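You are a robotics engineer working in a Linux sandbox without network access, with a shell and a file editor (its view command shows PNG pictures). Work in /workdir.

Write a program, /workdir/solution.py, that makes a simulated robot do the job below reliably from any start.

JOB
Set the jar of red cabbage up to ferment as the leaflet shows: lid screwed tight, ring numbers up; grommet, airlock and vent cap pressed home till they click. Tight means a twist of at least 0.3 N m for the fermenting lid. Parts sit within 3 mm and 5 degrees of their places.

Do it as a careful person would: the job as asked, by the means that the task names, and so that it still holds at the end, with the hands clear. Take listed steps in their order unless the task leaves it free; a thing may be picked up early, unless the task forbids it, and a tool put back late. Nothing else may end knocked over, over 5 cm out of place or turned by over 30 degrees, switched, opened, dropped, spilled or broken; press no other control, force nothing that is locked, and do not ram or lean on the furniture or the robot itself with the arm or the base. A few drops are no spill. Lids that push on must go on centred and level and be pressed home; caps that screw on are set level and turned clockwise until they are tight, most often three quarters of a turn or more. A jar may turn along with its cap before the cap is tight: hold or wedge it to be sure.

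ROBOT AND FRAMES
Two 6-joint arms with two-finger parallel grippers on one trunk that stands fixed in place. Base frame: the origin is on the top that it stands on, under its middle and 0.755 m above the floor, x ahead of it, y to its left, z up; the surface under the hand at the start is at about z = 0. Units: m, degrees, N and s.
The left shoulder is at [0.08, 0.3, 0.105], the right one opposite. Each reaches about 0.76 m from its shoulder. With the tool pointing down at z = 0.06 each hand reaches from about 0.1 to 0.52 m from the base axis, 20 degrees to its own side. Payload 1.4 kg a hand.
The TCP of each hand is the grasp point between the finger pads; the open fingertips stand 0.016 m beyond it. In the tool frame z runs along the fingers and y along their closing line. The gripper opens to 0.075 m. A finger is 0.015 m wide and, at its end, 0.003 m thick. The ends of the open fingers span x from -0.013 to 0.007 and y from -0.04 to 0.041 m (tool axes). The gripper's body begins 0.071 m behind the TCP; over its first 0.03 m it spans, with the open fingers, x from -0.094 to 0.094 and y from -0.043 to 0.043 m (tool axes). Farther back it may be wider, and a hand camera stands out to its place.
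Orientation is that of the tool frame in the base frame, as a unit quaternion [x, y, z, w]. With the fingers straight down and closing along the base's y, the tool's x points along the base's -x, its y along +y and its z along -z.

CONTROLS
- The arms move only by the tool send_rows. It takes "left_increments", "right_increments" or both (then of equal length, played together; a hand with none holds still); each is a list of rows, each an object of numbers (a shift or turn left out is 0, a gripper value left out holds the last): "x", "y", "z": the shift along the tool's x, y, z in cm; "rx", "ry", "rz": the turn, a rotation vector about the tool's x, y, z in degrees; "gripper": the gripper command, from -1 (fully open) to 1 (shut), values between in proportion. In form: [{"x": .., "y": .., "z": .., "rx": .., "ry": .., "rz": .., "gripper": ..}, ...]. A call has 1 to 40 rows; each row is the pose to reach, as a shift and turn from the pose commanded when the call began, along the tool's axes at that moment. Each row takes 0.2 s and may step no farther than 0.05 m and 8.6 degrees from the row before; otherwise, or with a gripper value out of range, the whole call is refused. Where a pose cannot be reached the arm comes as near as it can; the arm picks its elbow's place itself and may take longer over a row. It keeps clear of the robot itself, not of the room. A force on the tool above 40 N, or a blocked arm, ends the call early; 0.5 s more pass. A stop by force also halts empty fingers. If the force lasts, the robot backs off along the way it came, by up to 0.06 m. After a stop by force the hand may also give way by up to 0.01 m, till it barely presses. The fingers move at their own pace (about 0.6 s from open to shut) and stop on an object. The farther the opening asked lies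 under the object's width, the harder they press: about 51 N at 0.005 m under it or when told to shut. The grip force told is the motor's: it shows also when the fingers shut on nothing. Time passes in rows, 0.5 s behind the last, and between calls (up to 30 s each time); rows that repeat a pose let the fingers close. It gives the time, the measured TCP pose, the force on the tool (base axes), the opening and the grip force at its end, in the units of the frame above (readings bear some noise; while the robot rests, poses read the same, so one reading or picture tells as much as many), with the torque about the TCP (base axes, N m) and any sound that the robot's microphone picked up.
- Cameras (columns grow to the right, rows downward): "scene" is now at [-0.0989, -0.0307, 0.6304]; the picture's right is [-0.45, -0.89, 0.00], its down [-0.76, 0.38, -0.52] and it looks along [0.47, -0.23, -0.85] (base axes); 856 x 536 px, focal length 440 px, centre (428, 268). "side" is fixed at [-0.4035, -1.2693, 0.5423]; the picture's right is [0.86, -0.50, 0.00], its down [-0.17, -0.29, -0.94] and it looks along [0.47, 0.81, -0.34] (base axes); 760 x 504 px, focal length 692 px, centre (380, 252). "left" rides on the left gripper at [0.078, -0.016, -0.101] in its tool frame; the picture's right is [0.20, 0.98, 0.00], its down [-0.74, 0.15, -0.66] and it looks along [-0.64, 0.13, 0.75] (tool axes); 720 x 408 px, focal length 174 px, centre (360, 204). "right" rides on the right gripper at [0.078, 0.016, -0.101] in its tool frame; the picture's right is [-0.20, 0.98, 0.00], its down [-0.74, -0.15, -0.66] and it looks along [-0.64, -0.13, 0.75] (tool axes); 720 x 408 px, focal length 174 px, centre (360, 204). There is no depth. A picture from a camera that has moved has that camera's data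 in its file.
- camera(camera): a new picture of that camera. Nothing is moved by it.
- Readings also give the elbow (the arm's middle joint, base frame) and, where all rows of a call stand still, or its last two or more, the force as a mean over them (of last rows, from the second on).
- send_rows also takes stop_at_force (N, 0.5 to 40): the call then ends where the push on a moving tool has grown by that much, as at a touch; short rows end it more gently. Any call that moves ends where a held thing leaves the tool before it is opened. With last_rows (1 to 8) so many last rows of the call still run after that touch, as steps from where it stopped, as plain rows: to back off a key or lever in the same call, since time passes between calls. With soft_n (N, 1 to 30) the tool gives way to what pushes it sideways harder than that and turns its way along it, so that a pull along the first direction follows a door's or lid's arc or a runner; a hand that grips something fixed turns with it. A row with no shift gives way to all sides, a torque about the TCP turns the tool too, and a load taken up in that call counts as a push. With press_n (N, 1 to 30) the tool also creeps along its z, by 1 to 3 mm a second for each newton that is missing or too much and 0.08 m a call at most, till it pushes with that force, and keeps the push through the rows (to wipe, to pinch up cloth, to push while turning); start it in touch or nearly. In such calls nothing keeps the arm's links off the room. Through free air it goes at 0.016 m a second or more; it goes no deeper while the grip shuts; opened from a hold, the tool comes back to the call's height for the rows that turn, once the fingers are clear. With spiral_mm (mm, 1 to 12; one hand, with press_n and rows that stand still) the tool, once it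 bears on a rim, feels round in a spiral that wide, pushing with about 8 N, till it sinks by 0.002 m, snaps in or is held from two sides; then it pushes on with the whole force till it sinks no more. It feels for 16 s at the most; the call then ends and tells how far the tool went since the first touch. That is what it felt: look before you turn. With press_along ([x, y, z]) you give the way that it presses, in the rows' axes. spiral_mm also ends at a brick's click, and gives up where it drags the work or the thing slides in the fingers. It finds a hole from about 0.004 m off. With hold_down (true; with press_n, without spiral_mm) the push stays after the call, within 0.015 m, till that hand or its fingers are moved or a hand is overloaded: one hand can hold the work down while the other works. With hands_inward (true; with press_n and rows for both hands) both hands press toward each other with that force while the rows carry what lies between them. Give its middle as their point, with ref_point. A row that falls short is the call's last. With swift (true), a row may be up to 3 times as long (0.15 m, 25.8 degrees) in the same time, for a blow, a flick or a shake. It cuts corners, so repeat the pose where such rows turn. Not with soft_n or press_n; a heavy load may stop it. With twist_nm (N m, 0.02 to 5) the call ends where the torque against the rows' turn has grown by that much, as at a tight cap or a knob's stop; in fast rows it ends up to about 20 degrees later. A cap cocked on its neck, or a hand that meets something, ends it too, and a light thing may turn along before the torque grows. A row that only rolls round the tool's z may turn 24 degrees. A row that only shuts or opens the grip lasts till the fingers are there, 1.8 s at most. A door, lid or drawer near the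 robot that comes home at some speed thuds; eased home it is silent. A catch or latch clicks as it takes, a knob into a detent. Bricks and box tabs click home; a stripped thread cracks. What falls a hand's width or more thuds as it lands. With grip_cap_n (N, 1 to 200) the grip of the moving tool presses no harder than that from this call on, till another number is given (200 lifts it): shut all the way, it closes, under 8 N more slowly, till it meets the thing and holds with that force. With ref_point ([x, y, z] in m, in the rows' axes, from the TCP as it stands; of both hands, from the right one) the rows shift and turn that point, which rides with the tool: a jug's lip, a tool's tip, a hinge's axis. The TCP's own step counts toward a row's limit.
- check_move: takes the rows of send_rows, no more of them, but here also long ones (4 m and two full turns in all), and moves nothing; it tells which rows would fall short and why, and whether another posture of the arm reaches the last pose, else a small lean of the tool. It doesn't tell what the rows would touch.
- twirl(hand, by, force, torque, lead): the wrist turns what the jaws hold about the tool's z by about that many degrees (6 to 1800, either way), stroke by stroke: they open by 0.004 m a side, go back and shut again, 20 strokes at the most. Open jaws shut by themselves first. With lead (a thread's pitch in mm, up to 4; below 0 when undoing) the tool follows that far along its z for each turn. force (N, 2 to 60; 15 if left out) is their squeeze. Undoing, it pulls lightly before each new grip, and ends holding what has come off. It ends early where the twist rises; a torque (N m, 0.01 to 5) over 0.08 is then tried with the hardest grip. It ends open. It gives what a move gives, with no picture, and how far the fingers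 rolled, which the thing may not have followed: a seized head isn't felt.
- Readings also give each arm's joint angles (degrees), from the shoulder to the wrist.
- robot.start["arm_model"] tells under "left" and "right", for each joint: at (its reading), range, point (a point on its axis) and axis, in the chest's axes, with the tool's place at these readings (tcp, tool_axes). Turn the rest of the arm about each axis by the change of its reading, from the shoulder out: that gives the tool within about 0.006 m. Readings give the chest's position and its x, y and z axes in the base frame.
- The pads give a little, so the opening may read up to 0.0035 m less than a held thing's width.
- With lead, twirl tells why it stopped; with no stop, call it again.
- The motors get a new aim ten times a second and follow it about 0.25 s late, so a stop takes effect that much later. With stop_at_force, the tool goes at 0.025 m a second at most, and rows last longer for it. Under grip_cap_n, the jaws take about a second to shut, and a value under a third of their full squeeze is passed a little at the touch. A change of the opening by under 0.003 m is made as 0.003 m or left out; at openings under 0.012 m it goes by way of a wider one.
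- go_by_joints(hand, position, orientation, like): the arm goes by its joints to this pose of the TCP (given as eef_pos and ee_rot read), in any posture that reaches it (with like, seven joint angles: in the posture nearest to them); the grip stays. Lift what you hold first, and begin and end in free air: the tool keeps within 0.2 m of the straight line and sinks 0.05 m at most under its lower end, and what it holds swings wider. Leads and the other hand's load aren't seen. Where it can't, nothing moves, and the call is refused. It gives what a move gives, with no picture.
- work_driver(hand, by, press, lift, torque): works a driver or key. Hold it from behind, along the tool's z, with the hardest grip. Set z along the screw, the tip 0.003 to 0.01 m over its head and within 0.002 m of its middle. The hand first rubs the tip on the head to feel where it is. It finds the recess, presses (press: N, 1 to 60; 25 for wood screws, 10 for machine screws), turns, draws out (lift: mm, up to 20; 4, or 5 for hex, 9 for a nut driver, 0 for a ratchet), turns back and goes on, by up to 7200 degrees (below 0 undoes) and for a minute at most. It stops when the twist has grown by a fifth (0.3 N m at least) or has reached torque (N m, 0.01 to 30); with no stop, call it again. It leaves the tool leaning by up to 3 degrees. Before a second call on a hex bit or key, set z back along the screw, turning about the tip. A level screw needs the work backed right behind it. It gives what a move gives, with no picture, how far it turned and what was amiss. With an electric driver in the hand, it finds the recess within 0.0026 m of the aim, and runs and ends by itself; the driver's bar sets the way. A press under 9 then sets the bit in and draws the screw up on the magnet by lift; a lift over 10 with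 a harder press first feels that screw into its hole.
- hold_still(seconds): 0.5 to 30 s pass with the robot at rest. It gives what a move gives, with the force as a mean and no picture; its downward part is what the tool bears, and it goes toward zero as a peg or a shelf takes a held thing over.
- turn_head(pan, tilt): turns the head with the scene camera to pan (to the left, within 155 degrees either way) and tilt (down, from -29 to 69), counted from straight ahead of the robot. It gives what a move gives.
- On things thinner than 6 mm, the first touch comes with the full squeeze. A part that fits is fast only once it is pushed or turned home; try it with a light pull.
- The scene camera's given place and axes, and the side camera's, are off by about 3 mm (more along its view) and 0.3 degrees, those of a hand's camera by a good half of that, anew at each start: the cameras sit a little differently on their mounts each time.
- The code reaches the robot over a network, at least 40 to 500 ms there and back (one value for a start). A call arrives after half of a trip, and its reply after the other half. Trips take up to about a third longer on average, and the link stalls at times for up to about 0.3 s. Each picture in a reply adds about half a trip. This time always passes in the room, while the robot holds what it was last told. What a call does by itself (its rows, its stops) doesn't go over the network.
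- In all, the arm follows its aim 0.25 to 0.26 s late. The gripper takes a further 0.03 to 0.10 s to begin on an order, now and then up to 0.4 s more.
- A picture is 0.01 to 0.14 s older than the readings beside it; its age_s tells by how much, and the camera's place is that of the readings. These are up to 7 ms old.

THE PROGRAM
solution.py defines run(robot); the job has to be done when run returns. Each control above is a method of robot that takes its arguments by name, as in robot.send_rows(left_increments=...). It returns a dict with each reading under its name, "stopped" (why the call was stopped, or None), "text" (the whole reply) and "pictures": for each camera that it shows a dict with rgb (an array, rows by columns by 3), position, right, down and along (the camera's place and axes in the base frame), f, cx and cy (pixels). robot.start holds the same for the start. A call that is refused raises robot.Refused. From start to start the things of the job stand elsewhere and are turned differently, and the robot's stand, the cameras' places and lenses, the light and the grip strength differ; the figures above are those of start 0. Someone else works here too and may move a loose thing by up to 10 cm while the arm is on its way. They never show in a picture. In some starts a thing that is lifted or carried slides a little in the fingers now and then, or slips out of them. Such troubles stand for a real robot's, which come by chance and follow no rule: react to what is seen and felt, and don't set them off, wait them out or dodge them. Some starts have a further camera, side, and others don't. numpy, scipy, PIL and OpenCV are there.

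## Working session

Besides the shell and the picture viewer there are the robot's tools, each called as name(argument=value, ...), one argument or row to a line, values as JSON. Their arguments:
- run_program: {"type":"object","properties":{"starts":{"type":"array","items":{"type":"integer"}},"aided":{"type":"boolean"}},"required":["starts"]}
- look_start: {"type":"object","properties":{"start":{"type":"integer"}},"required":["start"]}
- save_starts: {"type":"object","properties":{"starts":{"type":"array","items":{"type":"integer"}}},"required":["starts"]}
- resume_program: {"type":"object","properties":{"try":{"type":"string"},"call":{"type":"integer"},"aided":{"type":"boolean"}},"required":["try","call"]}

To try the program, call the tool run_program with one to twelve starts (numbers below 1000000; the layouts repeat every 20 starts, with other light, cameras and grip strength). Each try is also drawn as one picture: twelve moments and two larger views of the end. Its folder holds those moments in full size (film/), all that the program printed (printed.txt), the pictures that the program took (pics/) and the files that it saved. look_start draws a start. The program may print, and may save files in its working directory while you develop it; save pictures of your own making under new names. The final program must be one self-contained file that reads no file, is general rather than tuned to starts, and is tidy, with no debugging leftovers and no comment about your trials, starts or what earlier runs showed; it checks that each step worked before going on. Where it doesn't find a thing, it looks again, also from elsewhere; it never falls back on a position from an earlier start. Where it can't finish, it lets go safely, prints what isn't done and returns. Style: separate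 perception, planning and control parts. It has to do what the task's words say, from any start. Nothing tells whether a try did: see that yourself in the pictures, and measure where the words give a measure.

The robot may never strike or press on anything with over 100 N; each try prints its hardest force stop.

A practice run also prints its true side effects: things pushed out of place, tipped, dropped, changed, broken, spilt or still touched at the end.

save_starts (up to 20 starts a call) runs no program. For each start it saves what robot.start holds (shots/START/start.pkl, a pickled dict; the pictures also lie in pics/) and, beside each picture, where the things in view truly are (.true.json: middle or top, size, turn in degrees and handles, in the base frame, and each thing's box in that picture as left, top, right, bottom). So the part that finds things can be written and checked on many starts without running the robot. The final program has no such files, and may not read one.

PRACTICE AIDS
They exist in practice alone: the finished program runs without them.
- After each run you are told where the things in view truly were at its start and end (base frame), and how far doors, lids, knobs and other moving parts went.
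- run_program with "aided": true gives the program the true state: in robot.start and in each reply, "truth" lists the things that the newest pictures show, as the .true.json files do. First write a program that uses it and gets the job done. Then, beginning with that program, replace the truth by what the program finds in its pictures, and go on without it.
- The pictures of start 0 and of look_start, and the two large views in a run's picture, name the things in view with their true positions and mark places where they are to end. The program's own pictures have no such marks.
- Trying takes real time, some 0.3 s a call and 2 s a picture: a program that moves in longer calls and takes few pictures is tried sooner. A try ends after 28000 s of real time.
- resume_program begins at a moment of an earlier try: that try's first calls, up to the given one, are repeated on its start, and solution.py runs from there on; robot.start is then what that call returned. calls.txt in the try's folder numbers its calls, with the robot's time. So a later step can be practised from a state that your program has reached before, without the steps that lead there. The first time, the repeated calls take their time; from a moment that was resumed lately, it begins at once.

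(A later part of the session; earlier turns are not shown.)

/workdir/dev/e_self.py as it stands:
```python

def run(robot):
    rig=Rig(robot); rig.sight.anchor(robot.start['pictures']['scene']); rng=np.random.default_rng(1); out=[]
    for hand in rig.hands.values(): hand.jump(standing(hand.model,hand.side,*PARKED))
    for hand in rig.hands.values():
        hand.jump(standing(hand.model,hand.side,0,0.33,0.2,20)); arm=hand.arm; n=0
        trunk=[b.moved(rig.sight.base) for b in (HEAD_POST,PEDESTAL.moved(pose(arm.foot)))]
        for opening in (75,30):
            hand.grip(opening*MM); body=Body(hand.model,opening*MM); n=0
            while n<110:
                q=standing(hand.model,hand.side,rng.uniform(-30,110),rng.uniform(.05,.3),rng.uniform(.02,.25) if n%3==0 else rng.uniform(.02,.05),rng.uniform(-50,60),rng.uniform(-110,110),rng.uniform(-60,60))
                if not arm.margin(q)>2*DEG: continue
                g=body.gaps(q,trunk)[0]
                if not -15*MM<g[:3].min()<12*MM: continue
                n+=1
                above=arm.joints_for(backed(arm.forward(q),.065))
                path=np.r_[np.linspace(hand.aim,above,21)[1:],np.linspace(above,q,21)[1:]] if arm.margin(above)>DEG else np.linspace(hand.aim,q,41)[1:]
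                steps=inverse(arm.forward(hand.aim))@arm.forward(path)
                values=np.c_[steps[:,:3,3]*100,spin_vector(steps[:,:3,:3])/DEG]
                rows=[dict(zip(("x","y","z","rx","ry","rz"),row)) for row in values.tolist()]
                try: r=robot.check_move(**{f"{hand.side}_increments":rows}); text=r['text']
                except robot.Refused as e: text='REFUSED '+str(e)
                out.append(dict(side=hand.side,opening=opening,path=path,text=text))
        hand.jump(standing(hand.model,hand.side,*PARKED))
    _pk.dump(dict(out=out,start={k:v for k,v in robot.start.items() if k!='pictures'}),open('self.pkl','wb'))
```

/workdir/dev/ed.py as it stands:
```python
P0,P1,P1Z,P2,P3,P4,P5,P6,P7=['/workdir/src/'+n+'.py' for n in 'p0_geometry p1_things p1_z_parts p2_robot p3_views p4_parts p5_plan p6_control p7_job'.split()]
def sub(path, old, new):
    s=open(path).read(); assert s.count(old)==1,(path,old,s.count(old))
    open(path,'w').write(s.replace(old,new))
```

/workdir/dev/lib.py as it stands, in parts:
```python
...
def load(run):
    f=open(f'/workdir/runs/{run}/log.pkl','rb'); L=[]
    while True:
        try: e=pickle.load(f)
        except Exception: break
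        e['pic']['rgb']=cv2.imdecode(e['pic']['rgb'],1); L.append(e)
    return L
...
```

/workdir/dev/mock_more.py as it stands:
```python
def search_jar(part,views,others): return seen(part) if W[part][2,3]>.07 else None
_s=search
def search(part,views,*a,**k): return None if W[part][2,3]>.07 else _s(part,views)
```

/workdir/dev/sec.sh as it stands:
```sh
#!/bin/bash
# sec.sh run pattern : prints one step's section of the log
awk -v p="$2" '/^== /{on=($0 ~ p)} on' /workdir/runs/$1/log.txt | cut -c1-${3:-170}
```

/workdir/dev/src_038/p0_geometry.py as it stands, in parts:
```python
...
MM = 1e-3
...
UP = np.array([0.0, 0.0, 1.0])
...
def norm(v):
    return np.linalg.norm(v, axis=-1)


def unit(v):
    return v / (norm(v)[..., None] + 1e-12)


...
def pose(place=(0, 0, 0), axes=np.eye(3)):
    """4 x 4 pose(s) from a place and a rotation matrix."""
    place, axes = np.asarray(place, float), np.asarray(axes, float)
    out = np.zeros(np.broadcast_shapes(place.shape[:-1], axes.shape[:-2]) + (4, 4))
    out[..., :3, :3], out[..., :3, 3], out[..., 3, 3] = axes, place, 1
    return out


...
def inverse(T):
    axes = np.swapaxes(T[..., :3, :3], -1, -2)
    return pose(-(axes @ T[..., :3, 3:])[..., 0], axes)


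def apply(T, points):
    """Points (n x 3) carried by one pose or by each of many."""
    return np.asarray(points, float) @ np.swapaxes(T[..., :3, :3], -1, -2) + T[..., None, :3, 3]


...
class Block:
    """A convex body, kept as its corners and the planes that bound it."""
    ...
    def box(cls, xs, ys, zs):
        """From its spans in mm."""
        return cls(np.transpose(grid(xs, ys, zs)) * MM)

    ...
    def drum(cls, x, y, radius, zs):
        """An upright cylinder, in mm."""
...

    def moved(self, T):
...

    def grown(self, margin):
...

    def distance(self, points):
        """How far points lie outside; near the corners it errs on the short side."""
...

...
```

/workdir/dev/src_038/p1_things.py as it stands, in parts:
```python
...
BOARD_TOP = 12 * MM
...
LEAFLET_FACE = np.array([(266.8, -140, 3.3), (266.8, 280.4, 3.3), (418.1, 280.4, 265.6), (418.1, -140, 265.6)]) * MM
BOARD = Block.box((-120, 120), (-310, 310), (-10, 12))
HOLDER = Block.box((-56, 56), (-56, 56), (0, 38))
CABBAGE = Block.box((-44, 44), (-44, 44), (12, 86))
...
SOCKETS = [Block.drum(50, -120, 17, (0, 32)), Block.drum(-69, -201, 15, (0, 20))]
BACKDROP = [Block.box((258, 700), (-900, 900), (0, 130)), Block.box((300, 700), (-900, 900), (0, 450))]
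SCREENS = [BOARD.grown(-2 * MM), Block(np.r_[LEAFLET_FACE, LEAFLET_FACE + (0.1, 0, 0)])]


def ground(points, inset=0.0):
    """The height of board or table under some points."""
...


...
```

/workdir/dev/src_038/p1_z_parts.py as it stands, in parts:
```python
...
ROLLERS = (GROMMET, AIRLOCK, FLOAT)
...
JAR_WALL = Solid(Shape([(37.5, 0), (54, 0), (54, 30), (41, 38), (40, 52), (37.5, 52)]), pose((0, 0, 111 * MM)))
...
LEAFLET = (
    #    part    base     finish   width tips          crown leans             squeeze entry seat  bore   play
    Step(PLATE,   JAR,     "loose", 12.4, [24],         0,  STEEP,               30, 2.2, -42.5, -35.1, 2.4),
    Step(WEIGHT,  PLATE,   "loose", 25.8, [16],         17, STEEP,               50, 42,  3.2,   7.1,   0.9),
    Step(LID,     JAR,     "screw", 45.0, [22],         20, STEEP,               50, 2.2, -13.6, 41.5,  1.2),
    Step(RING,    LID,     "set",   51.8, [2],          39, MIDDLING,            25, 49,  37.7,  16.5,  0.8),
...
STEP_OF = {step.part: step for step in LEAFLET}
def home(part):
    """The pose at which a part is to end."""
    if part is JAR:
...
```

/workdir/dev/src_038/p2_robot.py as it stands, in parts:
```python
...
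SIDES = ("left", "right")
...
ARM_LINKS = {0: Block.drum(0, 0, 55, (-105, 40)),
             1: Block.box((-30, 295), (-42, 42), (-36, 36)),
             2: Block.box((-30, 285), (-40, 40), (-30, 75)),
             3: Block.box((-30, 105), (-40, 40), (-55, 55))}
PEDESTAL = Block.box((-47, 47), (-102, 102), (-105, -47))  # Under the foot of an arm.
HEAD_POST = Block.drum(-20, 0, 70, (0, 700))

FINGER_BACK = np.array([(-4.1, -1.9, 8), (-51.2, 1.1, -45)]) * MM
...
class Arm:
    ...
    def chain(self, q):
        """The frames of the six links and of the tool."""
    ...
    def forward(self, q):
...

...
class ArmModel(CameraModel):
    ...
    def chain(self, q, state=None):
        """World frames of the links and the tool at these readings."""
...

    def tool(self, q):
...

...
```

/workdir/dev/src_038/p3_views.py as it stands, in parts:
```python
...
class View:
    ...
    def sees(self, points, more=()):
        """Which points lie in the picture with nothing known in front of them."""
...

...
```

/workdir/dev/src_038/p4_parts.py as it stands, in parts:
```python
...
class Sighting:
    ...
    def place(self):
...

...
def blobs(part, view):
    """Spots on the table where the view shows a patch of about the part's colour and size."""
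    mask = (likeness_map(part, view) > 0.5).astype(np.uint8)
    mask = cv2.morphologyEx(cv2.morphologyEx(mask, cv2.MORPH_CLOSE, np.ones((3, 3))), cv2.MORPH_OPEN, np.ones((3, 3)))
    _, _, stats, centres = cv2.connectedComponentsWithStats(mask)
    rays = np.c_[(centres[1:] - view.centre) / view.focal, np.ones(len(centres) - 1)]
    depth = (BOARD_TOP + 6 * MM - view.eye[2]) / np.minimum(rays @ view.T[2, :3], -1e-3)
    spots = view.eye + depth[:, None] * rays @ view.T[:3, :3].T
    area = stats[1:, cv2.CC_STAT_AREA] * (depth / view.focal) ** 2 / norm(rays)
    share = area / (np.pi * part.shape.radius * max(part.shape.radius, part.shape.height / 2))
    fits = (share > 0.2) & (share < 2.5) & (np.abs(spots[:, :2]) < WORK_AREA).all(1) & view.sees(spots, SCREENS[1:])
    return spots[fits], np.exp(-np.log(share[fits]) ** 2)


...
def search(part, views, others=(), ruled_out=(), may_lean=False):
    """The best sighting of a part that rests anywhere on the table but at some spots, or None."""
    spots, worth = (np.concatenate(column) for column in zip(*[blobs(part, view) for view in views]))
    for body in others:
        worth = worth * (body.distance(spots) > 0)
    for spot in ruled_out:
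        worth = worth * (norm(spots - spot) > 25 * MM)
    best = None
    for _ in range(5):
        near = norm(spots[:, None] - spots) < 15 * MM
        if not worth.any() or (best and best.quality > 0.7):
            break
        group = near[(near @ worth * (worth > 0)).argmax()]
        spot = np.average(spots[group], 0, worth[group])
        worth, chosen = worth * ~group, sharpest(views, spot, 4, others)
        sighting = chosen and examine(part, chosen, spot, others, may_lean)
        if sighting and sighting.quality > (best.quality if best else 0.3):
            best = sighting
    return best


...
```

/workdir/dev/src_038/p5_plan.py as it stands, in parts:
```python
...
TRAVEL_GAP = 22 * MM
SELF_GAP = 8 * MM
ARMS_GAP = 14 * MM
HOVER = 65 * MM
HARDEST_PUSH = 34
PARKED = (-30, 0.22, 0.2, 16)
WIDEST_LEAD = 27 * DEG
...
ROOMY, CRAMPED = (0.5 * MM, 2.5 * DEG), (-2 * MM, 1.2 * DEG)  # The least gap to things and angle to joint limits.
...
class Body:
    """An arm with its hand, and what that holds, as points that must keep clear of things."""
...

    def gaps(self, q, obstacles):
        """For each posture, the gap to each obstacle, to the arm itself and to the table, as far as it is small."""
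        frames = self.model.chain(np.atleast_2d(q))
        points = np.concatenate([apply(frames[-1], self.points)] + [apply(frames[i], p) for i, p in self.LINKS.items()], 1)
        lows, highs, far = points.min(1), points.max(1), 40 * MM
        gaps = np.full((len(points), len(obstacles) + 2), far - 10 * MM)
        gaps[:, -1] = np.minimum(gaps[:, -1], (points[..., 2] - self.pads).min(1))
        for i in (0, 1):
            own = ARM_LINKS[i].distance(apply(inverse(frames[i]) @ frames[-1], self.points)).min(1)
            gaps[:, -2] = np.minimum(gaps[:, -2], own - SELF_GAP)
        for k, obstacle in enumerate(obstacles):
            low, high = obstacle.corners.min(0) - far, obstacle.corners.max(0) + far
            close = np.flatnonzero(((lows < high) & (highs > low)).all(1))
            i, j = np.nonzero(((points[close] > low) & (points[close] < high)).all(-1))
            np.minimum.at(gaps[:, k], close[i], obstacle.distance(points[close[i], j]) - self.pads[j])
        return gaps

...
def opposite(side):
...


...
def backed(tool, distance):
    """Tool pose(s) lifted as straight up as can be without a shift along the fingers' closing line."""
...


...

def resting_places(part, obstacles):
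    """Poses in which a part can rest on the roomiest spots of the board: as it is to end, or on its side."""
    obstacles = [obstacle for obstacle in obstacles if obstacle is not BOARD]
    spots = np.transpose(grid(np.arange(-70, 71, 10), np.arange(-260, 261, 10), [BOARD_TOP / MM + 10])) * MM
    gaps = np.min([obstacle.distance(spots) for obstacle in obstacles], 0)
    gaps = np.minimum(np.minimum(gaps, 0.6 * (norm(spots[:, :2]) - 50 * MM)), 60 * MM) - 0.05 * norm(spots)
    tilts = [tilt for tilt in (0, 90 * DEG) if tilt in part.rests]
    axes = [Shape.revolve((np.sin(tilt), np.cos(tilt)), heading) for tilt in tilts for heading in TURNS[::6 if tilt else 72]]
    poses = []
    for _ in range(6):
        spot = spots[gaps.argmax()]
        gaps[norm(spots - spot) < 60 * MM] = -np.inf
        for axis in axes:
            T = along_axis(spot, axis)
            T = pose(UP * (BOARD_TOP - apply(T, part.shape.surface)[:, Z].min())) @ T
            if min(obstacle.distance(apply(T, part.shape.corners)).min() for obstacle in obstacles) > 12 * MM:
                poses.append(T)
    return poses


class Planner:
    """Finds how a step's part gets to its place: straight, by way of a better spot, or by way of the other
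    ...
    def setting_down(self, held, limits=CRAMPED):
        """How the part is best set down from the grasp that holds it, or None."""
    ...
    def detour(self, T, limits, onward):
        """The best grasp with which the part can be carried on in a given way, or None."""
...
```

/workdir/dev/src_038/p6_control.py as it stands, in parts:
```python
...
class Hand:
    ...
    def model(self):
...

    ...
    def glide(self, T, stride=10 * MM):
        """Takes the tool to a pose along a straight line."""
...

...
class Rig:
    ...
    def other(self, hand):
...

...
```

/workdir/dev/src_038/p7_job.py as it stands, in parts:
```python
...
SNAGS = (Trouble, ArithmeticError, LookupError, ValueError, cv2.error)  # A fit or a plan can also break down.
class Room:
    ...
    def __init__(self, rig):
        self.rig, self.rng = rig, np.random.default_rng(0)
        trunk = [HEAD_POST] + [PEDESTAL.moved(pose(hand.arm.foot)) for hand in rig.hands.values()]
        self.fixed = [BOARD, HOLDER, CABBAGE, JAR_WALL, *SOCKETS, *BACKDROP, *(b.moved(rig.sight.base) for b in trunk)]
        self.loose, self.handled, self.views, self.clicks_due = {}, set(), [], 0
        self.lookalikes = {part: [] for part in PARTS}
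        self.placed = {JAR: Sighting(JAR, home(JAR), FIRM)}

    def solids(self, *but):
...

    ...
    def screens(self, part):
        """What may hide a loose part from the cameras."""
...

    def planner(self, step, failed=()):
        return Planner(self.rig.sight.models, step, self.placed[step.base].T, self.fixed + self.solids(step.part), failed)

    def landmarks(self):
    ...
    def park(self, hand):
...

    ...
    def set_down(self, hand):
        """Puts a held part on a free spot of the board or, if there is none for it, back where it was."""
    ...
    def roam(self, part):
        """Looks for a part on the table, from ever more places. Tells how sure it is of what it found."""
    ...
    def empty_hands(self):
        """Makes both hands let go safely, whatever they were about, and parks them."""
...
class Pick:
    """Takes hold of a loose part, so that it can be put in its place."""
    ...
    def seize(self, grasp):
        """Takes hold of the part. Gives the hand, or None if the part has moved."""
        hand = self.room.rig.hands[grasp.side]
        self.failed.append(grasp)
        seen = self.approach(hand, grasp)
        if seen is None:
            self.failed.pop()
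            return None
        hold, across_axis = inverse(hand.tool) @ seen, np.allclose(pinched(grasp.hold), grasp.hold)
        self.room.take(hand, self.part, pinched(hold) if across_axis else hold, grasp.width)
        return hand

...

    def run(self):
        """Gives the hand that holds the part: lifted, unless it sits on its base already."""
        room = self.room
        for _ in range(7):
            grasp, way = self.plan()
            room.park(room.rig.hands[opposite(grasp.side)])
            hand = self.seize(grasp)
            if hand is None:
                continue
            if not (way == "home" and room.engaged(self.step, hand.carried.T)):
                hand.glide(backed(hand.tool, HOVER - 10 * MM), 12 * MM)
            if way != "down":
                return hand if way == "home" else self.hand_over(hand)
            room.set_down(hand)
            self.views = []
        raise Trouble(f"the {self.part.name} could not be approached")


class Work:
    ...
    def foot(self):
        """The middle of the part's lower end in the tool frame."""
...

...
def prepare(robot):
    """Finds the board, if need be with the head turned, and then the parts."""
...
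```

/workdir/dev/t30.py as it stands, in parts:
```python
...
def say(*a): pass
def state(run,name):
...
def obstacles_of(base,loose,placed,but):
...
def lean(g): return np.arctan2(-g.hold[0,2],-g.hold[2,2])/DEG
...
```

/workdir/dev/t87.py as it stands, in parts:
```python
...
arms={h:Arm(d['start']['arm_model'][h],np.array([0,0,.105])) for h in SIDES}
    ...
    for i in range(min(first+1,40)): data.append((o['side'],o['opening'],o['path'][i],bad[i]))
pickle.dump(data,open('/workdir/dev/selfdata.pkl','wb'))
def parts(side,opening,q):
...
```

```bash
cd /workdir; export OMP_NUM_THREADS=1; cat > dev/t90.py <<'E'
import sys,pickle,glob,numpy as np,re
rows=[]
for d in sorted(glob.glob('/workdir/runs/0[2-4]*_start*')):
    if int(d.split('/')[-1][:3])<24: continue
    try: f=open(d+'/log.pkl','rb')
    except: continue
    first=None; out=[]; n=-1; last=None; tl=0
    while True:
        try: e=pickle.load(f)
        except Exception: break
        n+=1
        if n==0 and e['tag']!='survey': break
        if e['tag']=='airlock': break
        t=e['truth'].get('airlock'); b=e['truth'].get('fermenting board')
        if not t or not b: continue
        c=np.round((np.array(t['centre'])-np.r_[b['centre'][:2],0])*1e3).astype(int)
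        if first is None: first=(c.tolist(),t['yaw']); last=(c,t['yaw'])
        if np.abs(c-last[0]).max()>=2 or abs(t['yaw']-last[1])>2: out.append('%s p%d t%.0f-%.0f %s y%.0f'%(e['tag'][:6],n,tl,e['last']['clock'],c.tolist(),t['yaw'])); last=(c,t['yaw'])
        tl=e['last']['clock']
    if first: 
        g=re.search(r'grasp \w+ (\w+)',open(d+'/log.txt').read())
        rows.append((int(d.split('start')[1])%20,d.split('/')[-1],first,g and g.group(1),out[:4]))
for r in sorted(rows,key=lambda r:r[:2]): print(*r)
E
python3 dev/t90.py | cut -c1-230
```

```text
0 026_start60 ([-54, -457, 16], -76.0) right []
0 029_start100 ([-54, -457, 16], -76.0) right []
0 031_start120 ([-54, -457, 16], -76.0) right []
0 039_start140 ([-54, -457, 16], -76.0) right []
1 024_start41 ([100, -149, 28], -162.0) right ['press  p15 t52-67 [102, -153, 28] y-68']
1 025_start41 ([100, -149, 28], -162.0) right ['press  p15 t51-68 [102, -153, 28] y-68']
1 029_start101 ([100, -149, 28], -162.0) right ['press  p15 t77-94 [102, -153, 28] y-68']
1 031_start121 ([100, -149, 28], -162.0) right ['press  p15 t69-86 [102, -153, 28] y-68']
1 039_start141 ([100, -149, 28], -162.0) right ['press  p15 t68-85 [99, -145, 28] y104']
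2 026_start62 ([-15, -217, 28], -110.0) right ['press  p12 t34-45 [-18, -218, 28] y-176']
2 029_start102 ([-15, -217, 28], -110.0) right ['press  p15 t79-98 [-17, -218, 28] y-176']
2 031_start122 ([-15, -217, 28], -110.0) right ['press  p15 t70-88 [-17, -218, 28] y-176']
2 039_start142 ([-15, -217, 28], -110.0) right ['press  p15 t68-86 [-17, -218, 28] y-176']
3 026_start63 ([113, -235, 28], -59.0) right ['press  p15 t60-82 [116, -239, 28] y-47']
3 029_start103 ([113, -235, 28], -59.0) right ['press  p15 t72-89 [116, -239, 28] y-47']
3 039_start143 ([113, -235, 28], -59.0) right ['press  p15 t78-95 [116, -239, 28] y-47']
4 026_start64 ([115, -24, 28], 134.0) left ['press  p15 t68-88 [97, -1, 28] y129']
4 027_start64 ([115, -24, 28], 134.0) left ['press  p15 t89-106 [96, -1, 28] y129']
4 031_start124 ([115, -24, 28], 134.0) left ['press  p15 t76-100 [96, -1, 28] y129']
4 039_start144 ([115, -24, 28], 134.0) left ['press  p15 t66-81 [96, -1, 28] y129']
5 024_start45 ([27, -180, 28], 39.0) right ['press  p15 t52-71 [25, -178, 28] y126']
5 025_start45 ([27, -180, 28], 39.0) right ['press  p15 t51-66 [25, -178, 28] y126']
5 029_start105 ([27, -180, 28], 39.0) right ['press  p19 t108-116 [25, -178, 28] y126']
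5 039_start145 ([27, -180, 28], 39.0) right ['press  p15 t75-93 [25, -178, 28] y126']
6 024_start46 ([3, -104, 28], 120.0) right ['press  p13 t50-52 [5, -102, 28] y42']
6 025_start46 ([3, -104, 28], 120.0) right ['press  p15 t53-69 [5, -102, 28] y42']
6 027_start46 ([3, -104, 28], 120.0) right ['press  p15 t73-90 [3, -104, 28] y64', 'press  p19 t94-97 [5, -102, 28] y42']
6 029_start86 ([3, -104, 28], 120.0) right ['press  p15 t74-90 [5, -102, 28] y42']
6 031_start126 ([3, -104, 28], 120.0) right ['press  p12 t35-67 [5, -102, 28] y42']
6 039_start146 ([3, -104, 28], 120.0) right ['press  p15 t74-91 [5, -102, 28] y42']
6 040_start166 ([3, -104, 28], 120.0) right ['press  p15 t68-85 [5, -102, 28] y42']
7 026_start67 ([183, -146, 16], -20.0) right []
7 029_start107 ([183, -146, 16], -20.0) right []
7 031_start107 ([183, -146, 16], -20.0) right []
7 039_start147 ([183, -146, 16], -20.0) right []
7 040_start167 ([183, -146, 16], -20.0) right []
8 024_start48 ([-46, 100, 28], 161.0) left ['press  p15 t51-64 [-46, 103, 28] y77']
8 025_start48 ([-46, 100, 28], 161.0) left ['press  p15 t50-68 [-46, 103, 28] y77']
8 027_start88 ([-46, 100, 28], 161.0) right ['press  p15 t89-112 [-46, 103, 28] y77']
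8 031_start128 ([-46, 100, 28], 161.0) left ['press  p15 t66-80 [-46, 103, 28] y77', 'fermen p74 t419-442 [-50, 86, 28] y-103']
8 039_start148 ([-46, 100, 28], 161.0) right ['press  p15 t64-81 [-46, 103, 28] y77']
9 026_start69 ([-204, -30, 16], 134.0) left []
9 027_start69 ([-204, -30, 16], 134.0) left []
9 029_start69 ([-204, -30, 16], 134.0) left []
9 039_start149 ([-204, -30, 16], 134.0) left []
10 026_start70 ([-97, -19, 28], -158.0) left ['press  p15 t51-67 [-98, -17, 28] y127']
10 027_start90 ([-97, -19, 28], -158.0) left ['press  p15 t68-83 [-98, -17, 28] y127']
10 031_start130 ([-97, -19, 28], -158.0) left ['press  p15 t62-87 [-98, -17, 28] y127']
10 039_start150 ([-97, -19, 28], -158.0) left ['press  p12 t37-59 [-98, -17, 28] y127']
11 024_start51 ([79, -404, 16], 117.0) right []
11 025_start51 ([79, -404, 16], 117.0) right []
11 029_start111 ([79, -404, 16], 117.0) right []
11 039_start151 ([79, -404, 16], 117.0) right []
12 024_start52 ([94, -219, 28], -17.0) right ['press  p19 t60-79 [93, -221, 28] y-107']
12 025_start52 ([94, -219, 28], -17.0) right ['press  p15 t51-66 [93, -221, 28] y-107']
12 027_start92 ([94, -219, 28], -17.0) right ['press  p15 t88-108 [95, -216, 28] y73']
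12 029_start92 ([94, -219, 28], -17.0) right ['press  p19 t106-112 [95, -217, 28] y73']
12 040_start152 ([94, -219, 28], -17.0) right ['press  p13 t79-82 [94, -219, 28] y-52', 'press  p18 t107-126 [93, -221, 28] y-107']
12 040_start172 ([94, -219, 28], -17.0) right ['press  p15 t74-94 [93, -221, 28] y-107']
13 026_start73 ([144, -188, 19], -90.0) right ['fermen p55 t276-305 [144, -188, 16] y-91']
13 029_start113 ([144, -188, 19], -90.0) right ['fermen p71 t283-310 [144, -188, 16] y-91']
13 040_start153 ([144, -188, 19], -90.0) right ['fermen p55 t250-275 [144, -188, 16] y-91']
14 026_start74 ([-38, -281, 28], -4.0) left ['press  p15 t50-64 [-37, -278, 28] y86']
14 027_start74 ([-38, -281, 28], -4.0) left ['press  p15 t66-81 [-38, -281, 28] y-52', 'press  p19 t84-90 [-38, -283, 28] y-94']
14 031_start114 ([-38, -281, 28], -4.0) left ['press  p15 t66-81 [-38, -283, 28] y-94']
14 040_start154 ([-38, -281, 28], -4.0) left ['press  p15 t65-79 [-38, -283, 28] y-94']
15 026_start75 ([-43, -149, 28], 175.0) right ['press  p15 t58-75 [-45, -150, 28] y-152']
15 027_start95 ([-43, -149, 28], 175.0) right ['press  p15 t73-88 [-45, -150, 28] y-152']
15 031_start115 ([-43, -149, 28], 175.0) right ['press  p15 t64-90 [-45, -150, 28] y-152', 'stonew p46 t236-243 [-18, -200, 28] y-149', 'stonew p47 t243-243 [-3, -229, 28] y-145']
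15 040_start155 ([-43, -149, 28], 175.0) right ['press  p15 t72-92 [-43, -149, 28] y-156', 'press  p19 t97-106 [-45, -150, 28] y-152']
16 026_start76 ([76, -294, 28], -48.0) right []
16 027_start76 ([76, -294, 28], -48.0) right []
16 029_start96 ([76, -294, 28], -48.0) right []
16 040_start156 ([76, -294, 28], -48.0) right []
16 040_start176 ([76, -294, 28], -48.0) right []
17 026_start77 ([143, -90, 20], -79.0) right ['fermen p57 t232-253 [146, -89, 16] y-83']
17 027_start77 ([143, -90, 20], -79.0) right ['fermen p66 t279-301 [145, -89, 16] y-83']
17 040_start157 ([143, -90, 20], -79.0) right ['fermen p70 t292-317 [146, -89, 16] y-83']
18 027_start78 ([109, -293, 28], -79.0) right ['press  p19 t89-93 [115, -295, 28] y-23', 'press  p20 t93-93 [112, -294, 28] y-20', 'press  p21 t93-96 [114, -294, 28] y-19']
18 031_start118 ([109, -293, 28], -79.0) right ['press  p15 t74-90 [114, -294, 28] y-19']
18 040_start158 ([109, -293, 28], -79.0) right ['press  p15 t79-94 [351, -387, 16] y149']
19 027_start79 ([93, -284, 28], -14.0) right []
19 031_start119 ([93, -284, 28], -14.0) right []
19 040_start159 ([93, -284, 28], -14.0) right []
```

```bash
cd /workdir; export OMP_NUM_THREADS=1; cat dev/ed.py; grep -n "lookalikes\|ruled_out" src/*.py dev/mock.py; cat > /tmp/e1.py <<'E'
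import sys; sys.path.insert(0,'/workdir/dev')
from ed import *
sub(P2,'''PEDESTAL = Block.box((-47, 47), (-102, 102), (-105, -47))  # Under the foot of an arm.
''','''PEDESTAL = Block.box((-47, 47), (-102, 102), (-105, -47))  # Under the foot of an arm.
PEDESTAL_GUARD = Block(np.concatenate([Block.box((-x, x), (-y, y), (-105, -32)).corners for x, y in ((50, 103), (27, 122))]))
''')
sub(P5,'''SELF_GAP = 8 * MM
''','''SELF_GAP, GUARD_GAP = 8 * MM, 12 * MM
''')
sub(P5,'''        for i in (0, 1):
            own = ARM_LINKS[i].distance(apply(inverse(frames[i]) @ frames[-1], self.points)).min(1)
            gaps[:, -2] = np.minimum(gaps[:, -2], own - SELF_GAP)
''','''        folded = norm(frames[-1][:, :2, 3] - frames[0][:, :2, 3]) < 0.36
        if folded.any():
            gaps[folded, -2] = np.minimum(gaps[folded, -2], self.own_gap(np.atleast_2d(q)[folded]))
''')
sub(P5,'''    def gaps(self, q, obstacles):''','''    def own_gap(self, q):
        """The gap between the hand and the arm's own root: as it truly is, and as the robot, which
        guards it, reckons it from the readings."""
        def gap(block, frame, tool):
            return block.distance(apply(inverse(frame) @ tool, self.points)).min(1)

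        true, told = self.model.chain(q), self.model.arm.chain(q)
        return np.min([gap(PEDESTAL_GUARD, pose(self.model.arm.foot), told[-1])]
                      + [gap(ARM_LINKS[i], frames[i], frames[-1]) - margin
                         for frames, margin in ((true, SELF_GAP), (told, GUARD_GAP)) for i in (0, 1)], 0)

    def gaps(self, q, obstacles):''')
E
python3 /tmp/e1.py; cat > dev/t91.py <<'E'
from t87 import *
import types
class M:
    def __init__(s,arm): s.arm=arm; s.chain=arm.chain
out=[]
for side in SIDES:
  for op in (75,30):
    D=[d for d in data if d[0]==side and d[1]==op]; q=np.array([d[2] for d in D]); bad=np.array([d[3] for d in D])
    b=Body(M(arms[side]),op*MM); g=b.gaps(q,[HEAD_POST]); own=b.own_gap(q); r=norm(arms[side].forward(q)[:,:2,3]-arms[side].foot[:2])
    print(side,op,'bad with gap>-2:',np.round(np.sort(g[bad,:2].min(1))[::-1][:6]/MM),'ok excluded',(g[~bad,1]<0).sum(),'of',(~bad).sum(),'max reach with own<30',r[own<.03].max())
E
python3 dev/t91.py
```

```text
P0,P1,P1Z,P2,P3,P4,P5,P6,P7=['/workdir/src/'+n+'.py' for n in 'p0_geometry p1_things p1_z_parts p2_robot p3_views p4_parts p5_plan p6_control p7_job'.split()]
def sub(path, old, new):
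    s=open(path).read(); assert s.count(old)==1,(path,old,s.count(old))
    open(path,'w').write(s.replace(old,new))
src/p4_parts.py:407:def search(part, views, others=(), ruled_out=(), may_lean=False):
src/p4_parts.py:412:    for spot in ruled_out:
src/p7_job.py:36:        self.lookalikes = {part: [] for part in PARTS}
src/p7_job.py:156:        sighting = search(part, views, self.screens(part), self.lookalikes[part], part in self.handled)
src/p7_job.py:188:            self.lookalikes[part].append(known.place)
src/p7_job.py:205:            self.lookalikes[part] = []
right hand would fall short: row 20, 21, 22, 23, 24, 25, 26, 27, 28, 29, 30, 31, 32, 33, 34, 35, 36, 37, 38, 39, 40 (row 20: joint 4 at its end (1 is at the shoulder); short by 0.009 m and 183.0 degre
left 75 bad with gap>-2: [ -8.  -9.  -9. -10. -11. -11.] ok excluded 498 of 4262 max reach with own<30 0.28498633134176804
left 30 bad with gap>-2: [ -5.  -5.  -7.  -9.  -9. -10.] ok excluded 698 of 4199 max reach with own<30 0.26428103215003046
right 75 bad with gap>-2: [  2.  -4.  -8.  -9.  -9. -10.] ok excluded 599 of 4096 max reach with own<30 0.2759405240541588
right 30 bad with gap>-2: [ 11.  -4.  -8. -10. -12. -12.] ok excluded 594 of 4271 max reach with own<30 0.24933238479647968
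```

```bash
cd /workdir; export OMP_NUM_THREADS=1; cat > /tmp/e2.py <<'E'
import sys; sys.path.insert(0,'/workdir/dev')
from ed import *
sub(P5,"frames[0][:, :2, 3]) < 0.36","frames[0][:, :2, 3]) < 0.32")
sub(P1,'''SCREENS = [BOARD.grown(-2 * MM), Block(np.r_[LEAFLET_FACE, LEAFLET_FACE + (0.1, 0, 0)])]
''','''LEAFLET_STAND = Block(np.r_[LEAFLET_FACE, LEAFLET_FACE + (0.1, 0, 0)])
SCREENS = [BOARD.grown(-2 * MM), LEAFLET_STAND]
''')
sub(P4,"view.sees(spots, SCREENS[1:])","view.sees(spots, [LEAFLET_STAND])")
sub(P4,'''    """The best sighting of a part that rests anywhere on the table but at some spots, or None."""
    spots, worth = (np.concatenate(column) for column in zip(*[blobs(part, view) for view in views]))
    for body in others:
        worth = worth * (body.distance(spots) > 0)
    for spot in ruled_out:
        worth = worth * (norm(spots - spot) > 25 * MM)
''','''    """The best sighting of a part that rests anywhere on the table but within some blocks, or None."""
    spots, worth = (np.concatenate(column) for column in zip(*[blobs(part, view) for view in views]))
    for body in (*others, *ruled_out):
        worth = worth * (body.distance(spots) > 0)
''')
sub(P4,'''        if sighting and sighting.quality > (best.quality if best else 0.3):
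''','''        possible = sighting and all(block.distance(sighting.place) > 0 for block in ruled_out)
        if possible and sighting.quality > (best.quality if best else 0.3):
''')
sub(P7,'''        self.fixed = [BOARD, HOLDER, CABBAGE, JAR_WALL, *SOCKETS, *BACKDROP, *(b.moved(rig.sight.base) for b in trunk)]
''','''        trunk = [block.moved(rig.sight.base) for block in trunk]
        self.fixed = [BOARD, HOLDER, CABBAGE, JAR_WALL, *SOCKETS, *BACKDROP, *trunk]
        self.taken_up = [LEAFLET_STAND.grown(4 * MM), *trunk]
''')
sub(P7,'''self.screens(part), self.lookalikes[part], part in self.handled)''','''self.screens(part), self.taken_up + self.lookalikes[part], part in self.handled)''')
sub(P7,'''            self.lookalikes[part].append(known.place)
''','''            self.lookalikes[part].append(Block.drum(*known.place[:2] / MM, 25, (0, 50)))
''')
sub(P7,'''        return Planner(self.rig.sight.models, step, self.placed[step.base].T, self.fixed + self.solids(step.part), failed)
''','''        base_pose = self.placed[step.base].T if step.base in self.placed else home(step.base)
        return Planner(self.rig.sight.models, step, base_pose, self.fixed + self.solids(step.part), failed)
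''')
sub(P5,'''def resting_places(part, obstacles):''','''def at_brink(T):
    """Whether a part lies on its side on the board, so near the edge that a jolt could make it roll off."""
    across = unit(np.cross(T[:3, Z], UP))
    behind, under, ahead = ground(T[:3, 3] + np.outer((-BRINK, 0, BRINK), across))
    return abs(T[Z, Z]) < 0.3 and under > min(behind, ahead)


def resting_places(part, obstacles):''')
sub(P5,'''HOVER = 65 * MM
''','''HOVER = 65 * MM
BRINK = 17 * MM
''')
sub(P7,'''    def run(self):
        """Gives the hand that holds the part: lifted, unless it sits on its base already."""
''','''    def secure(self):
        """Moves the part to a roomy spot of the board, if it could roll off from where it lies."""
        room, part = self.room, self.part
        for _ in range(3):
            if part not in room.loose or not at_brink(room.loose[part].T):
                return
            planner = room.planner(self.step, self.failed)
            grasp = planner.detour(room.loose[part].T, ROOMY, planner.setting_down)
            say("securing", part.name, grasp and (grasp.side, grasp.width / MM, grasp.cost))  # DEV
            if grasp is None:
                return
            hand = self.seize(grasp)
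            if hand:
                hand.glide(backed(hand.tool, HOVER - 10 * MM), 12 * MM)
                room.set_down(hand)

    def run(self):
        """Gives the hand that holds the part: lifted, unless it sits on its base already."""
''')
sub(P7,'''            room.park(room.rig.hands[opposite(grasp.side)])
            hand = self.seize(grasp)
''','''            hand = self.seize(grasp)
''')
sub(P7,'''        hand = self.room.rig.hands[grasp.side]
        self.failed.append(grasp)
''','''        hand = self.room.rig.hands[grasp.side]
        if grasp.offer is None:
            self.room.park(self.room.rig.other(hand))
        self.failed.append(grasp)
''')
sub(P7,'''def run(robot):
    room, to_do = None, list(LEAFLET)
    try:
        room = prepare(robot)
''','''def secure_rollers(room):
    """A precaution before anything else is touched; the job goes on whether or not it works."""
    for part in ROLLERS:
        try:
            Pick(room, STEP_OF[part], []).secure()
        except SNAGS:
            say("TROUBLE", __import__("traceback").format_exc())  # DEV
            room.empty_hands()


def run(robot):
    room, to_do = None, list(LEAFLET)
    try:
        room = prepare(robot)
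        secure_rollers(room)
''')
E
python3 /tmp/e2.py; cat > dev/t92.py <<'E'
from t30 import *
seen={}
for d in sorted(glob.glob('/workdir/runs/0[34][09]_start*'))+sorted(glob.glob('/workdir/runs/031_start*')):
    run=d.split('/')[-1]; lay=int(run.split('start')[1])%20
    if run.startswith('030'): continue
    models,base,loose,placed,step=state(run,'press plate')
    for part in ROLLERS:
        T=loose[part]
        if abs(T[2,2])<.3 and T[2,3]>.02:
            ac=unit(np.cross(T[:3,2],UP)); s=np.arange(-60,61)*MM; g=ground(T[:3,3]+np.outer(s,ac)); off=s[g<BOARD_TOP]
            b=at_brink(T); msg=''
            if b:
                t0=time.time(); st=STEP_OF[part]; P=Planner(models,st,home(st.base),obstacles_of(base,loose,placed,part)); g=P.detour(T,ROOMY,P.setting_down)
                w=g and P.setting_down(g)
                msg=g and '%s lean %.0f w %.0f cost %.1f -> %s  %.1fs'%(g.side,lean(g),g.width/MM,g.cost,np.round((w.tool@w.hold)[:3,3]/MM),time.time()-t0)
            if len(off): print(lay,run,part.name,np.round(T[:3,3]/MM),'edge at %.0f'%(np.abs(off).min()/MM),b,msg)
E
python3 dev/t92.py | sort -n
```

```text
1 039_start141 airlock [ 101. -148.   28.] edge at 59 False 
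3 039_start143 airlock [ 113. -235.   28.] edge at 10 True right lean 108 w 30 cost 4.7 -> [ -30. -260.   27.]  5.0s
4 039_start144 airlock [114. -25.  28.] edge at 8 True right lean -72 w 30 cost 6.9 -> [ -10. -160.   27.]  6.8s
10 039_start150 airlock [-96. -19.  27.] edge at 39 False Traceback (most recent call last):
  File "/workdir/dev/t92.py", line 8, in <module>
    T=loose[part]
      ~~~~~^^^^^^
KeyError: <lib.Part object at 0x7fbf4e334d10>
```

```bash
cd /workdir; export OMP_NUM_THREADS=1; sed -i 's/        T=loose\[part\]$/        T=loose.get(part)\n        if T is None: print(lay,run,part.name,"NOT FOUND"); continue/' dev/t92.py; python3 dev/t92.py | sort -n
```

```text
1 031_start121 airlock [ 101. -148.   28.] edge at 58 False 
1 039_start141 airlock [ 101. -148.   28.] edge at 59 False 
3 039_start143 airlock [ 113. -235.   28.] edge at 10 True right lean 108 w 30 cost 4.7 -> [ -30. -260.   27.]  4.6s
4 031_start124 airlock [115. -24.  30.] edge at 6 True right lean -72 w 30 cost 6.7 -> [ -10. -160.   27.]  6.9s
4 039_start144 airlock [114. -25.  28.] edge at 8 True right lean -72 w 30 cost 6.9 -> [ -10. -160.   27.]  6.4s
10 031_start130 airlock [-95. -20.  27.] edge at 42 False 
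10 039_start150 airlock [-96. -19.  27.] edge at 39 False 
11 039_start151 airlock float NOT FOUND
14 031_start114 airlock [ -36. -281.   27.] edge at 28 False 
14 040_start154 airlock [ -36. -281.   27.] edge at 28 False 
16 040_start156 airlock [  75. -293.   29.] edge at 22 False 
16 040_start176 airlock [  75. -293.   29.] edge at 22 False 
18 031_start118 airlock [ 109. -292.   28.] edge at 11 True right lean 120 w 30 cost 5.2 -> [ -10. -250.   27.]  5.0s
18 040_start158 airlock [ 109. -292.   28.] edge at 11 True right lean 96 w 30 cost 5.3 -> [  60. -240.   27.]  4.1s
19 031_start119 airlock [  93. -283.   28.] edge at 27 False 
19 040_start159 airlock [  92. -283.   28.] edge at 27 False 
```

```bash
cd /workdir; export OMP_NUM_THREADS=1; cat > /tmp/e3.py <<'E'
import sys,re; sys.path.insert(0,'/workdir/dev')
from ed import *
s=open(P7).read()
a=s.index('    def secure(self):'); b=s.index('    def run(self):\n        """Gives the hand that holds')
s=s[:a]+'''    def move_aside(self):
        """Carries the part to a roomy spot of the board."""
        planner = self.room.planner(self.step, self.failed)
        grasp = planner.detour(self.room.loose[self.part].T, ROOMY, planner.setting_down)
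        say("securing", self.part.name, grasp and (grasp.side, grasp.width / MM, grasp.cost))  # DEV
        hand = grasp and self.seize(grasp)
        if hand:
            hand.glide(backed(hand.tool, HOVER - 10 * MM), 12 * MM)
            self.room.set_down(hand)

'''+s[b:]
a=s.index('def secure_rollers(room):'); b=s.index('def run(robot):')
s=s[:a]+'''def secure(room, part):
    """Moves a part that could roll off the board before anything else is touched, and looks where it
    has got to. The job goes on whether or not that works."""
    failed = []
    for _ in range(3):
        if part in room.loose and at_brink(room.loose[part].T):
            try:
                Pick(room, STEP_OF[part], failed).move_aside()
            except SNAGS:
                say("TROUBLE", __import__("traceback").format_exc())  # DEV
                room.empty_hands()
            room.roam(part)


'''+s[b:]
s=s.replace('''        secure_rollers(room)
''','''        for part in ROLLERS:
            secure(room, part)
''')
open(P7,'w').write(s)
E
python3 /tmp/e3.py; cat dev/mock.py | head -80; dev/sec.sh 040_start157 "stoneware" 200 | grep -v merits | head -50
```

```text
"""dry run of the job's logic: python3 dev/mock.py layout fault_rate seed [v]"""
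import sys,glob,pickle,json,time
exec(''.join(open(f).read() for f in sorted(glob.glob('/workdir/src/p*.py'))))
np.set_printoptions(linewidth=200,precision=1,suppress=True)
L,RATE,SEED=int(sys.argv[1]),float(sys.argv[2]),int(sys.argv[3]); V=len(sys.argv)>4; rng=np.random.default_rng(SEED)
def say(*a):
    if V or str(a[0]).startswith(('TROUBLE','FAULT','==','  setting','  LOST')): print(*a,flush=True)
note=begin=lambda *a:None
tell=lambda s:np.round(s.place/MM); truly=lambda p:str(np.round(W[p][:3,3]/MM)); in_tool=lambda a,b:''
def mark(step): say('==',step.part.name,'calls',R.n); R.step=step
def finish(): print('END calls',R.n,np.array([norm((W[p]-home(p))[:3,3])/MM for p in STEP_OF]),'turn %.0f'%(R.turn/DEG),'snapped',len(R.snapped),'min gap %.0f'%(R.gap/MM))
st=pickle.load(open(f'/workdir/shots/{L}/start.pkl','rb'))
t={t['name']:t for c in('side','left','right','scene') for f in glob.glob(f'/workdir/shots/{L}/pics/000_{c}.true.json') for t in json.load(open(f))['things']}
b=np.array(t['fermenting board']['centre'])*(1,1,0)
def true_pose(t):
    c=np.array(t['centre'])-b; tilt=t['tilt']*DEG
    if tilt>1: return along_axis(c,np.r_[-np.sin(tilt)*np.array([np.cos(t['yaw']*DEG),np.sin(t['yaw']*DEG)]),np.cos(tilt)])
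    be=np.abs(c[:2])-BOARD_HALF; return along_axis(c,UP*np.cos(tilt)+np.eye(3)[be.argmax()]*np.sign(c)*np.sin(tilt))
W={p:true_pose(t[p.name]) for p in PARTS}
FRICTION=FRICTION*1e-3; _ST=STIFFNESS
def fault(k): return rng.uniform()<RATE*k
def scatter(p):
    for _ in range(99):
        spot=np.r_[rng.uniform(-100,100),rng.uniform(-290,290),0]*MM
        if norm(spot)>.12 and all(norm((W[o][:3,3]-spot)[:2])>.07 for o in W if o is not p): break
    g=ways_to_rest(p,spot); W[p]=g[rng.integers(len(g))][0]
class Robot:
    class Refused(Exception): pass
    def __init__(s):
        s.start=st; s.r={k:v for k,v in st.items() if k!='pictures'}; s.n=0; s.held={}; s.turn=0; s.snapped=set(); s.gap=1; s.step=None
        s.cmd={h:pose(st[h+'_eef_pos'],Rotation.from_quat(st[h+'_ee_rot']).as_matrix()) for h in SIDES}
    def put(s,h,T):
        s.r=dict(s.r,**{h+'_eef_pos':T[:3,3].copy(),h+'_ee_rot':Rotation.from_matrix(T[:3,:3]).as_quat()},stopped=None,heard=None); s.n+=1
    def camera(s,camera): s.n+=1; return {'pictures':{camera:st['pictures'][camera]}}
    def turn_head(s,**k): return s.r
    def go_by_joints(s,hand,position,orientation):
        s.cmd[hand]=pose(position,Rotation.from_quat(orientation).as_matrix()); s.put(hand,s.cmd[hand]); return s.r
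    def send_rows(s,grip_cap_n=None,**k):
        (key,rows),=k.items(); h=key.split('_')[0]; hand=RIG.hands[h]; last=np.eye(4); assert 0<len(rows)<=40
        for r in rows:
            T=pose(np.array([r['x'],r['y'],r['z']])/100,spin(np.array([r['rx'],r['ry'],r['rz']])*DEG)); d=difference(T,last); last=T
            assert np.isfinite(T).all()
            if norm(d[:3])>.05 or norm(d[3:])>8.6*DEG: print('REFUSED',norm(d[:3]),norm(d[3:])/DEG); raise s.Refused('step')
        before=hand.tool; T=s.cmd[h]=s.cmd[h]@last; s.put(h,T); RIG.readings=s.r; g=rows[-1].get('gripper'); p=s.step and s.step.part
        if h in s.held:
            if g is None and fault(.01) and not s.step.engaged(home(s.step.base),W[p]): say('FAULT slide'); s.held[h]=s.held[h]@turn(Y,rng.normal()*10*DEG)@pose((0,0,-2*MM))
            W[p]=hand.tool@s.held[h]; o=s.step.offset(home(s.step.base),W[p])
            if norm(o[:2])<.012:
                floor=s.step.seat+(np.clip(1-s.turn/(520*DEG),0,1)*6*MM if p is LID else 0) if not fault(.1) or s.step.engaged(home(s.step.base),before@s.held[h]) else s.step.entry
                if o[2]<floor: s.put(h,pose(UP*(floor-o[2]))@T); RIG.readings=s.r; W[p]=hand.tool@s.held[h]
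                if p is LID and o[2]<-.004: s.turn-=difference(hand.tool,before)[5]; s.r[h+'_moment']=np.array([0,0,.13+max(0,s.turn-520*DEG)*2.5]); s.r[h+'_wrist_force']=np.zeros(3)
            elif g is None and fault(.03): say('FAULT slip'); del s.held[h]; scatter(p); s.r.update({'stopped':'left the tool',h+'_grip_width':0.0})
        if g is not None:
            w=(1-g)/2*.075
            if g<1 and s.held.pop(h,None) is not None and W[p][2,3]<.06: W[p]=settled(p,W[p])
            if g<1 and p is FLOAT and s.step.engaged(home(AIRLOCK),W[p]): W[p]=home(p)
            if g==1 and h in s.held: w=s.r[h+'_grip_width']
            elif g==1 and p and norm(W[p][:3,3]-hand.tool[:3,3])<.06 and not fault(.05):
                w=round((s.r[h+'_grip_width']-WIDTH[0])*0+WIDTH[0],4); s.held[h]=inverse(hand.tool)@W[p]
            s.r[h+'_grip_width']=w
        elif fault(.003): say('FAULT stop'); s.r['stopped']='force'; s.cmd[h]=hand.arm.forward(hand.q)
        if hand.load.any() and getattr(s,'force',0)>18 and p not in s.snapped and not fault(.2): s.snapped.add(p); s.r['heard']='snap'
        if ROOM: s.gap=min(s.gap,hand.body.gaps(hand.q,[o for o in ROOM.obstacles(hand,p,s.step and s.step.base) if o is not BOARD and o is not JAR_WALL and o is not CABBAGE])[0,:-1].min())
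        return s.r
R=Robot(); ROOM=None; WIDTH=[0]
_take=Room.take
def take(self,hand,part,hold,width): WIDTH[0]=width; return _take(self,hand,part,hold,width)
Room.take=take
_push=Work.push
def push(self,f): R.force=f; _push(self,f); R.force=0
Work.push=push
_follow=Hand.follow
def follow(self,*a,**k):
    global STIFFNESS
    STIFFNESS=_ST*1e6
    try: _follow(self,*a,**k)
    finally: STIFFNESS=_ST
Hand.follow=follow
_press=Hand.press
def press(self,q,point,force): self.follow(q[None],self.model.torques(q,point,force))
== stoneware weight t=112 resume at 61 cpu 30
grasp direct left lean 22 width 26 cost 3.0
  look c67 pics [27, 1, 3] weight q0.91 (m0.86 s0.95 sh3.0) at [127.2 198.6  25.9] tilt 18.3 | true [127. 199.  26.] tilt 20
  look c69 pics [28, 27] weight q0.87 (m0.78 s0.93 sh2.0) at [127.4 199.   25.7] tilt 18.7 | true [127. 199.  26.] tilt 20
  at grasp [ 0.37 -0.07 -1.81  0.07 -0.01  0.25]
  look c71 pics [29, 28, 27] weight q0.74 (m0.74 s0.74 sh2.9) at [127.8 199.   25. ] tilt 19.3 | true [127. 199.  26.] tilt 20
  at grasp [-1.72  0.59  0.8   0.53 -0.71 -0.17]
  closed 25.2 force 53.0
  watcher right
  measure c81 pics [30, 31] weight q0.64 (m0.51 s0.73 sh1.7) at [  0.6   5.2 172.9] tilt 2.1 | true [  1.   5. 173.] tilt 2 moved [-1.19  1.39  0.17  1.22  0.74]
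       jar s0.70 sh1.6 plate s0.69 sh1.6[  0.6   0.9 113.7] cam [ 0.2 -0.3 -0.3]
  offset [ 0.07  4.86 65.04] entry 42.0 tilt 2.1
  measure c84 pics [32, 33] weight q0.69 (m0.58 s0.76 sh1.5) at [ -5.1  -3.  152.8] tilt 9.2 | true [ -5.  -3. 153.] tilt 9 moved [-0.33 -0.32 -0.02  0.7  -0.01]
       jar s0.70 sh1.2 plate s0.60 sh1.3[  0.5   0.8 113.8] cam [0.1 0.2 0.2]
  offset [-3.57 -2.34 45.07] entry 42.0 tilt 9.2
  poised [-0.22 -0.49  0.    0.04 -0.06]
  lowered [-0.82 -0.57  0.  ] [-1.52  2.77 31.42] [-0.6, -0.2, -1.4]
  measure c88 pics [34, 35] weight q0.62 (m0.44 s0.74 sh1.6) at [ -1.8   2.8 140.2] tilt 1.2 | true [ -2.   3. 140.] tilt 1 moved [-0.53 -0.61  0.76  0.89  0.19]
       jar s0.68 sh1.5 cam [-0.3  0.5  0.1]
  offset [-2.44  2.26 32.34] entry 42.0 tilt 1.2
  measure c91 pics [36, 37] weight q0.53 (m0.26 s0.71 sh1.5) at [ -0.1  -0.  113.4] tilt 0.5 | true [  0.   0. 113.] tilt 0 moved [-0.3   2.03 -0.09  0.62  0.3 ]
       jar s0.71 sh1.5 cam [-0.6  0.8  0.1]
  offset [-0.14  0.08  5.53] entry 42.0 tilt 0.5
  poised [ 0.15 -0.08 -0.14 -0.09 -0.09]
  measure c94 pics [38, 39] weight q0.56 (m0.27 s0.75 sh1.5) at [ -0.6   0.5 111.5] tilt 0.6 | true [ -1.   0. 111.] tilt 0 moved [ 0.12  0.9   0.01 -0.08 -0.51]
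       jar s0.67 sh1.5 cam [-0.9  0.3 -0. ]
  offset [-0.73  0.36  3.64] entry 42.0 tilt 0.6
  inspect c99 pics [40, 41] weight q0.74 (m0.58 s0.85 sh1.8) at [ -2.2  -3.  111.2] tilt 0.3 | true [ -2.  -3. 111.] tilt 0
       jar s0.77 sh1.9 cam [-0.2  0.4  0.5]
  ended [-2.17 -3.05  0.1 ] tilt 0.3 fast True
TROUBLE the stoneware weight is not in its place true [ -2.  -3. 111.] tilt 0 
grasp direct right lean 22 width 26 cost 4.5
  look c104 pics [42, 8, 11] weight q0.55 (m0.33 s0.69 sh2.6) at [ -1.6  -3.2 110.2] tilt 1.2 | true [ -2.  -3. 111.] tilt 0
  look c106 pics [43, 42] weight q0.79 (m0.64 s0.89 sh1.9) at [ -1.8  -3.2 110.8] tilt 0.9 | true [ -2.  -3. 111.] tilt 0
  at grasp [ 0.27 -0.85 -1.17  0.05  0.47 -0.06]
  look c108 pics [44, 42, 43] weight q0.76 (m0.59 s0.88 sh2.7) at [ -1.6  -2.6 110.6] tilt 0.5 | true [ -2.  -3. 111.] tilt 0
  at grasp [-0.56  0.61 -0.49 -0.11 -0.16 -0.22]
  closed 24.8 force 53.3
  watcher left
  measure c113 pics [45, 46] weight q0.62 (m0.34 s0.81 sh1.6) at [ -1.3  -3.3 111.3] tilt 0.6 | true [ -1.  -3. 111.] tilt 0 moved [-0.33 -1.37  0.34 -0.65  0.27]
       jar s0.74 sh1.5 cam [ 0.3  0.4 -0. ]
  offset [-1.12 -3.34  3.38] entry 42.0 tilt 0.6
  measure c116 pics [47, 48] weight q0.66 (m0.39 s0.84 sh1.6) at [  0.7  -1.4 115.4] tilt 0.3 | true [  0.  -1. 115.] tilt 0 moved [-0.11 -0.69  0.26 -0.17 -0.14]
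       jar s0.73 sh1.6 cam [ 0.2 -0.1  0.2]
  offset [ 0.67 -1.37  7.53] entry 42.0 tilt 0.3
  poised [ 0.21  0.34 -0.25  0.02  0.05]
  measure c122 pics [49, 50] weight q0.59 (m0.37 s0.74 sh1.6) at [  1.6  -0.3 111.3] tilt 0.9 | true [  2.   0. 111.] tilt 0 moved [-0.26 -1.67  0.27 -0.8   0.32]
       jar s0.72 sh1.5 cam [-0.1 -0.   0.1]
  offset [ 1.76 -0.42  3.43] entry 42.0 tilt 0.9
  measure c125 pics [51, 52] weight q0.64 (m0.37 s0.82 sh1.6) at [ -0.6   0.5 113.7] tilt 0.3 | true [ -1.   1. 114.] tilt 1 moved [ 0.15  0.38 -0.07 -0.74 -0.31]
```

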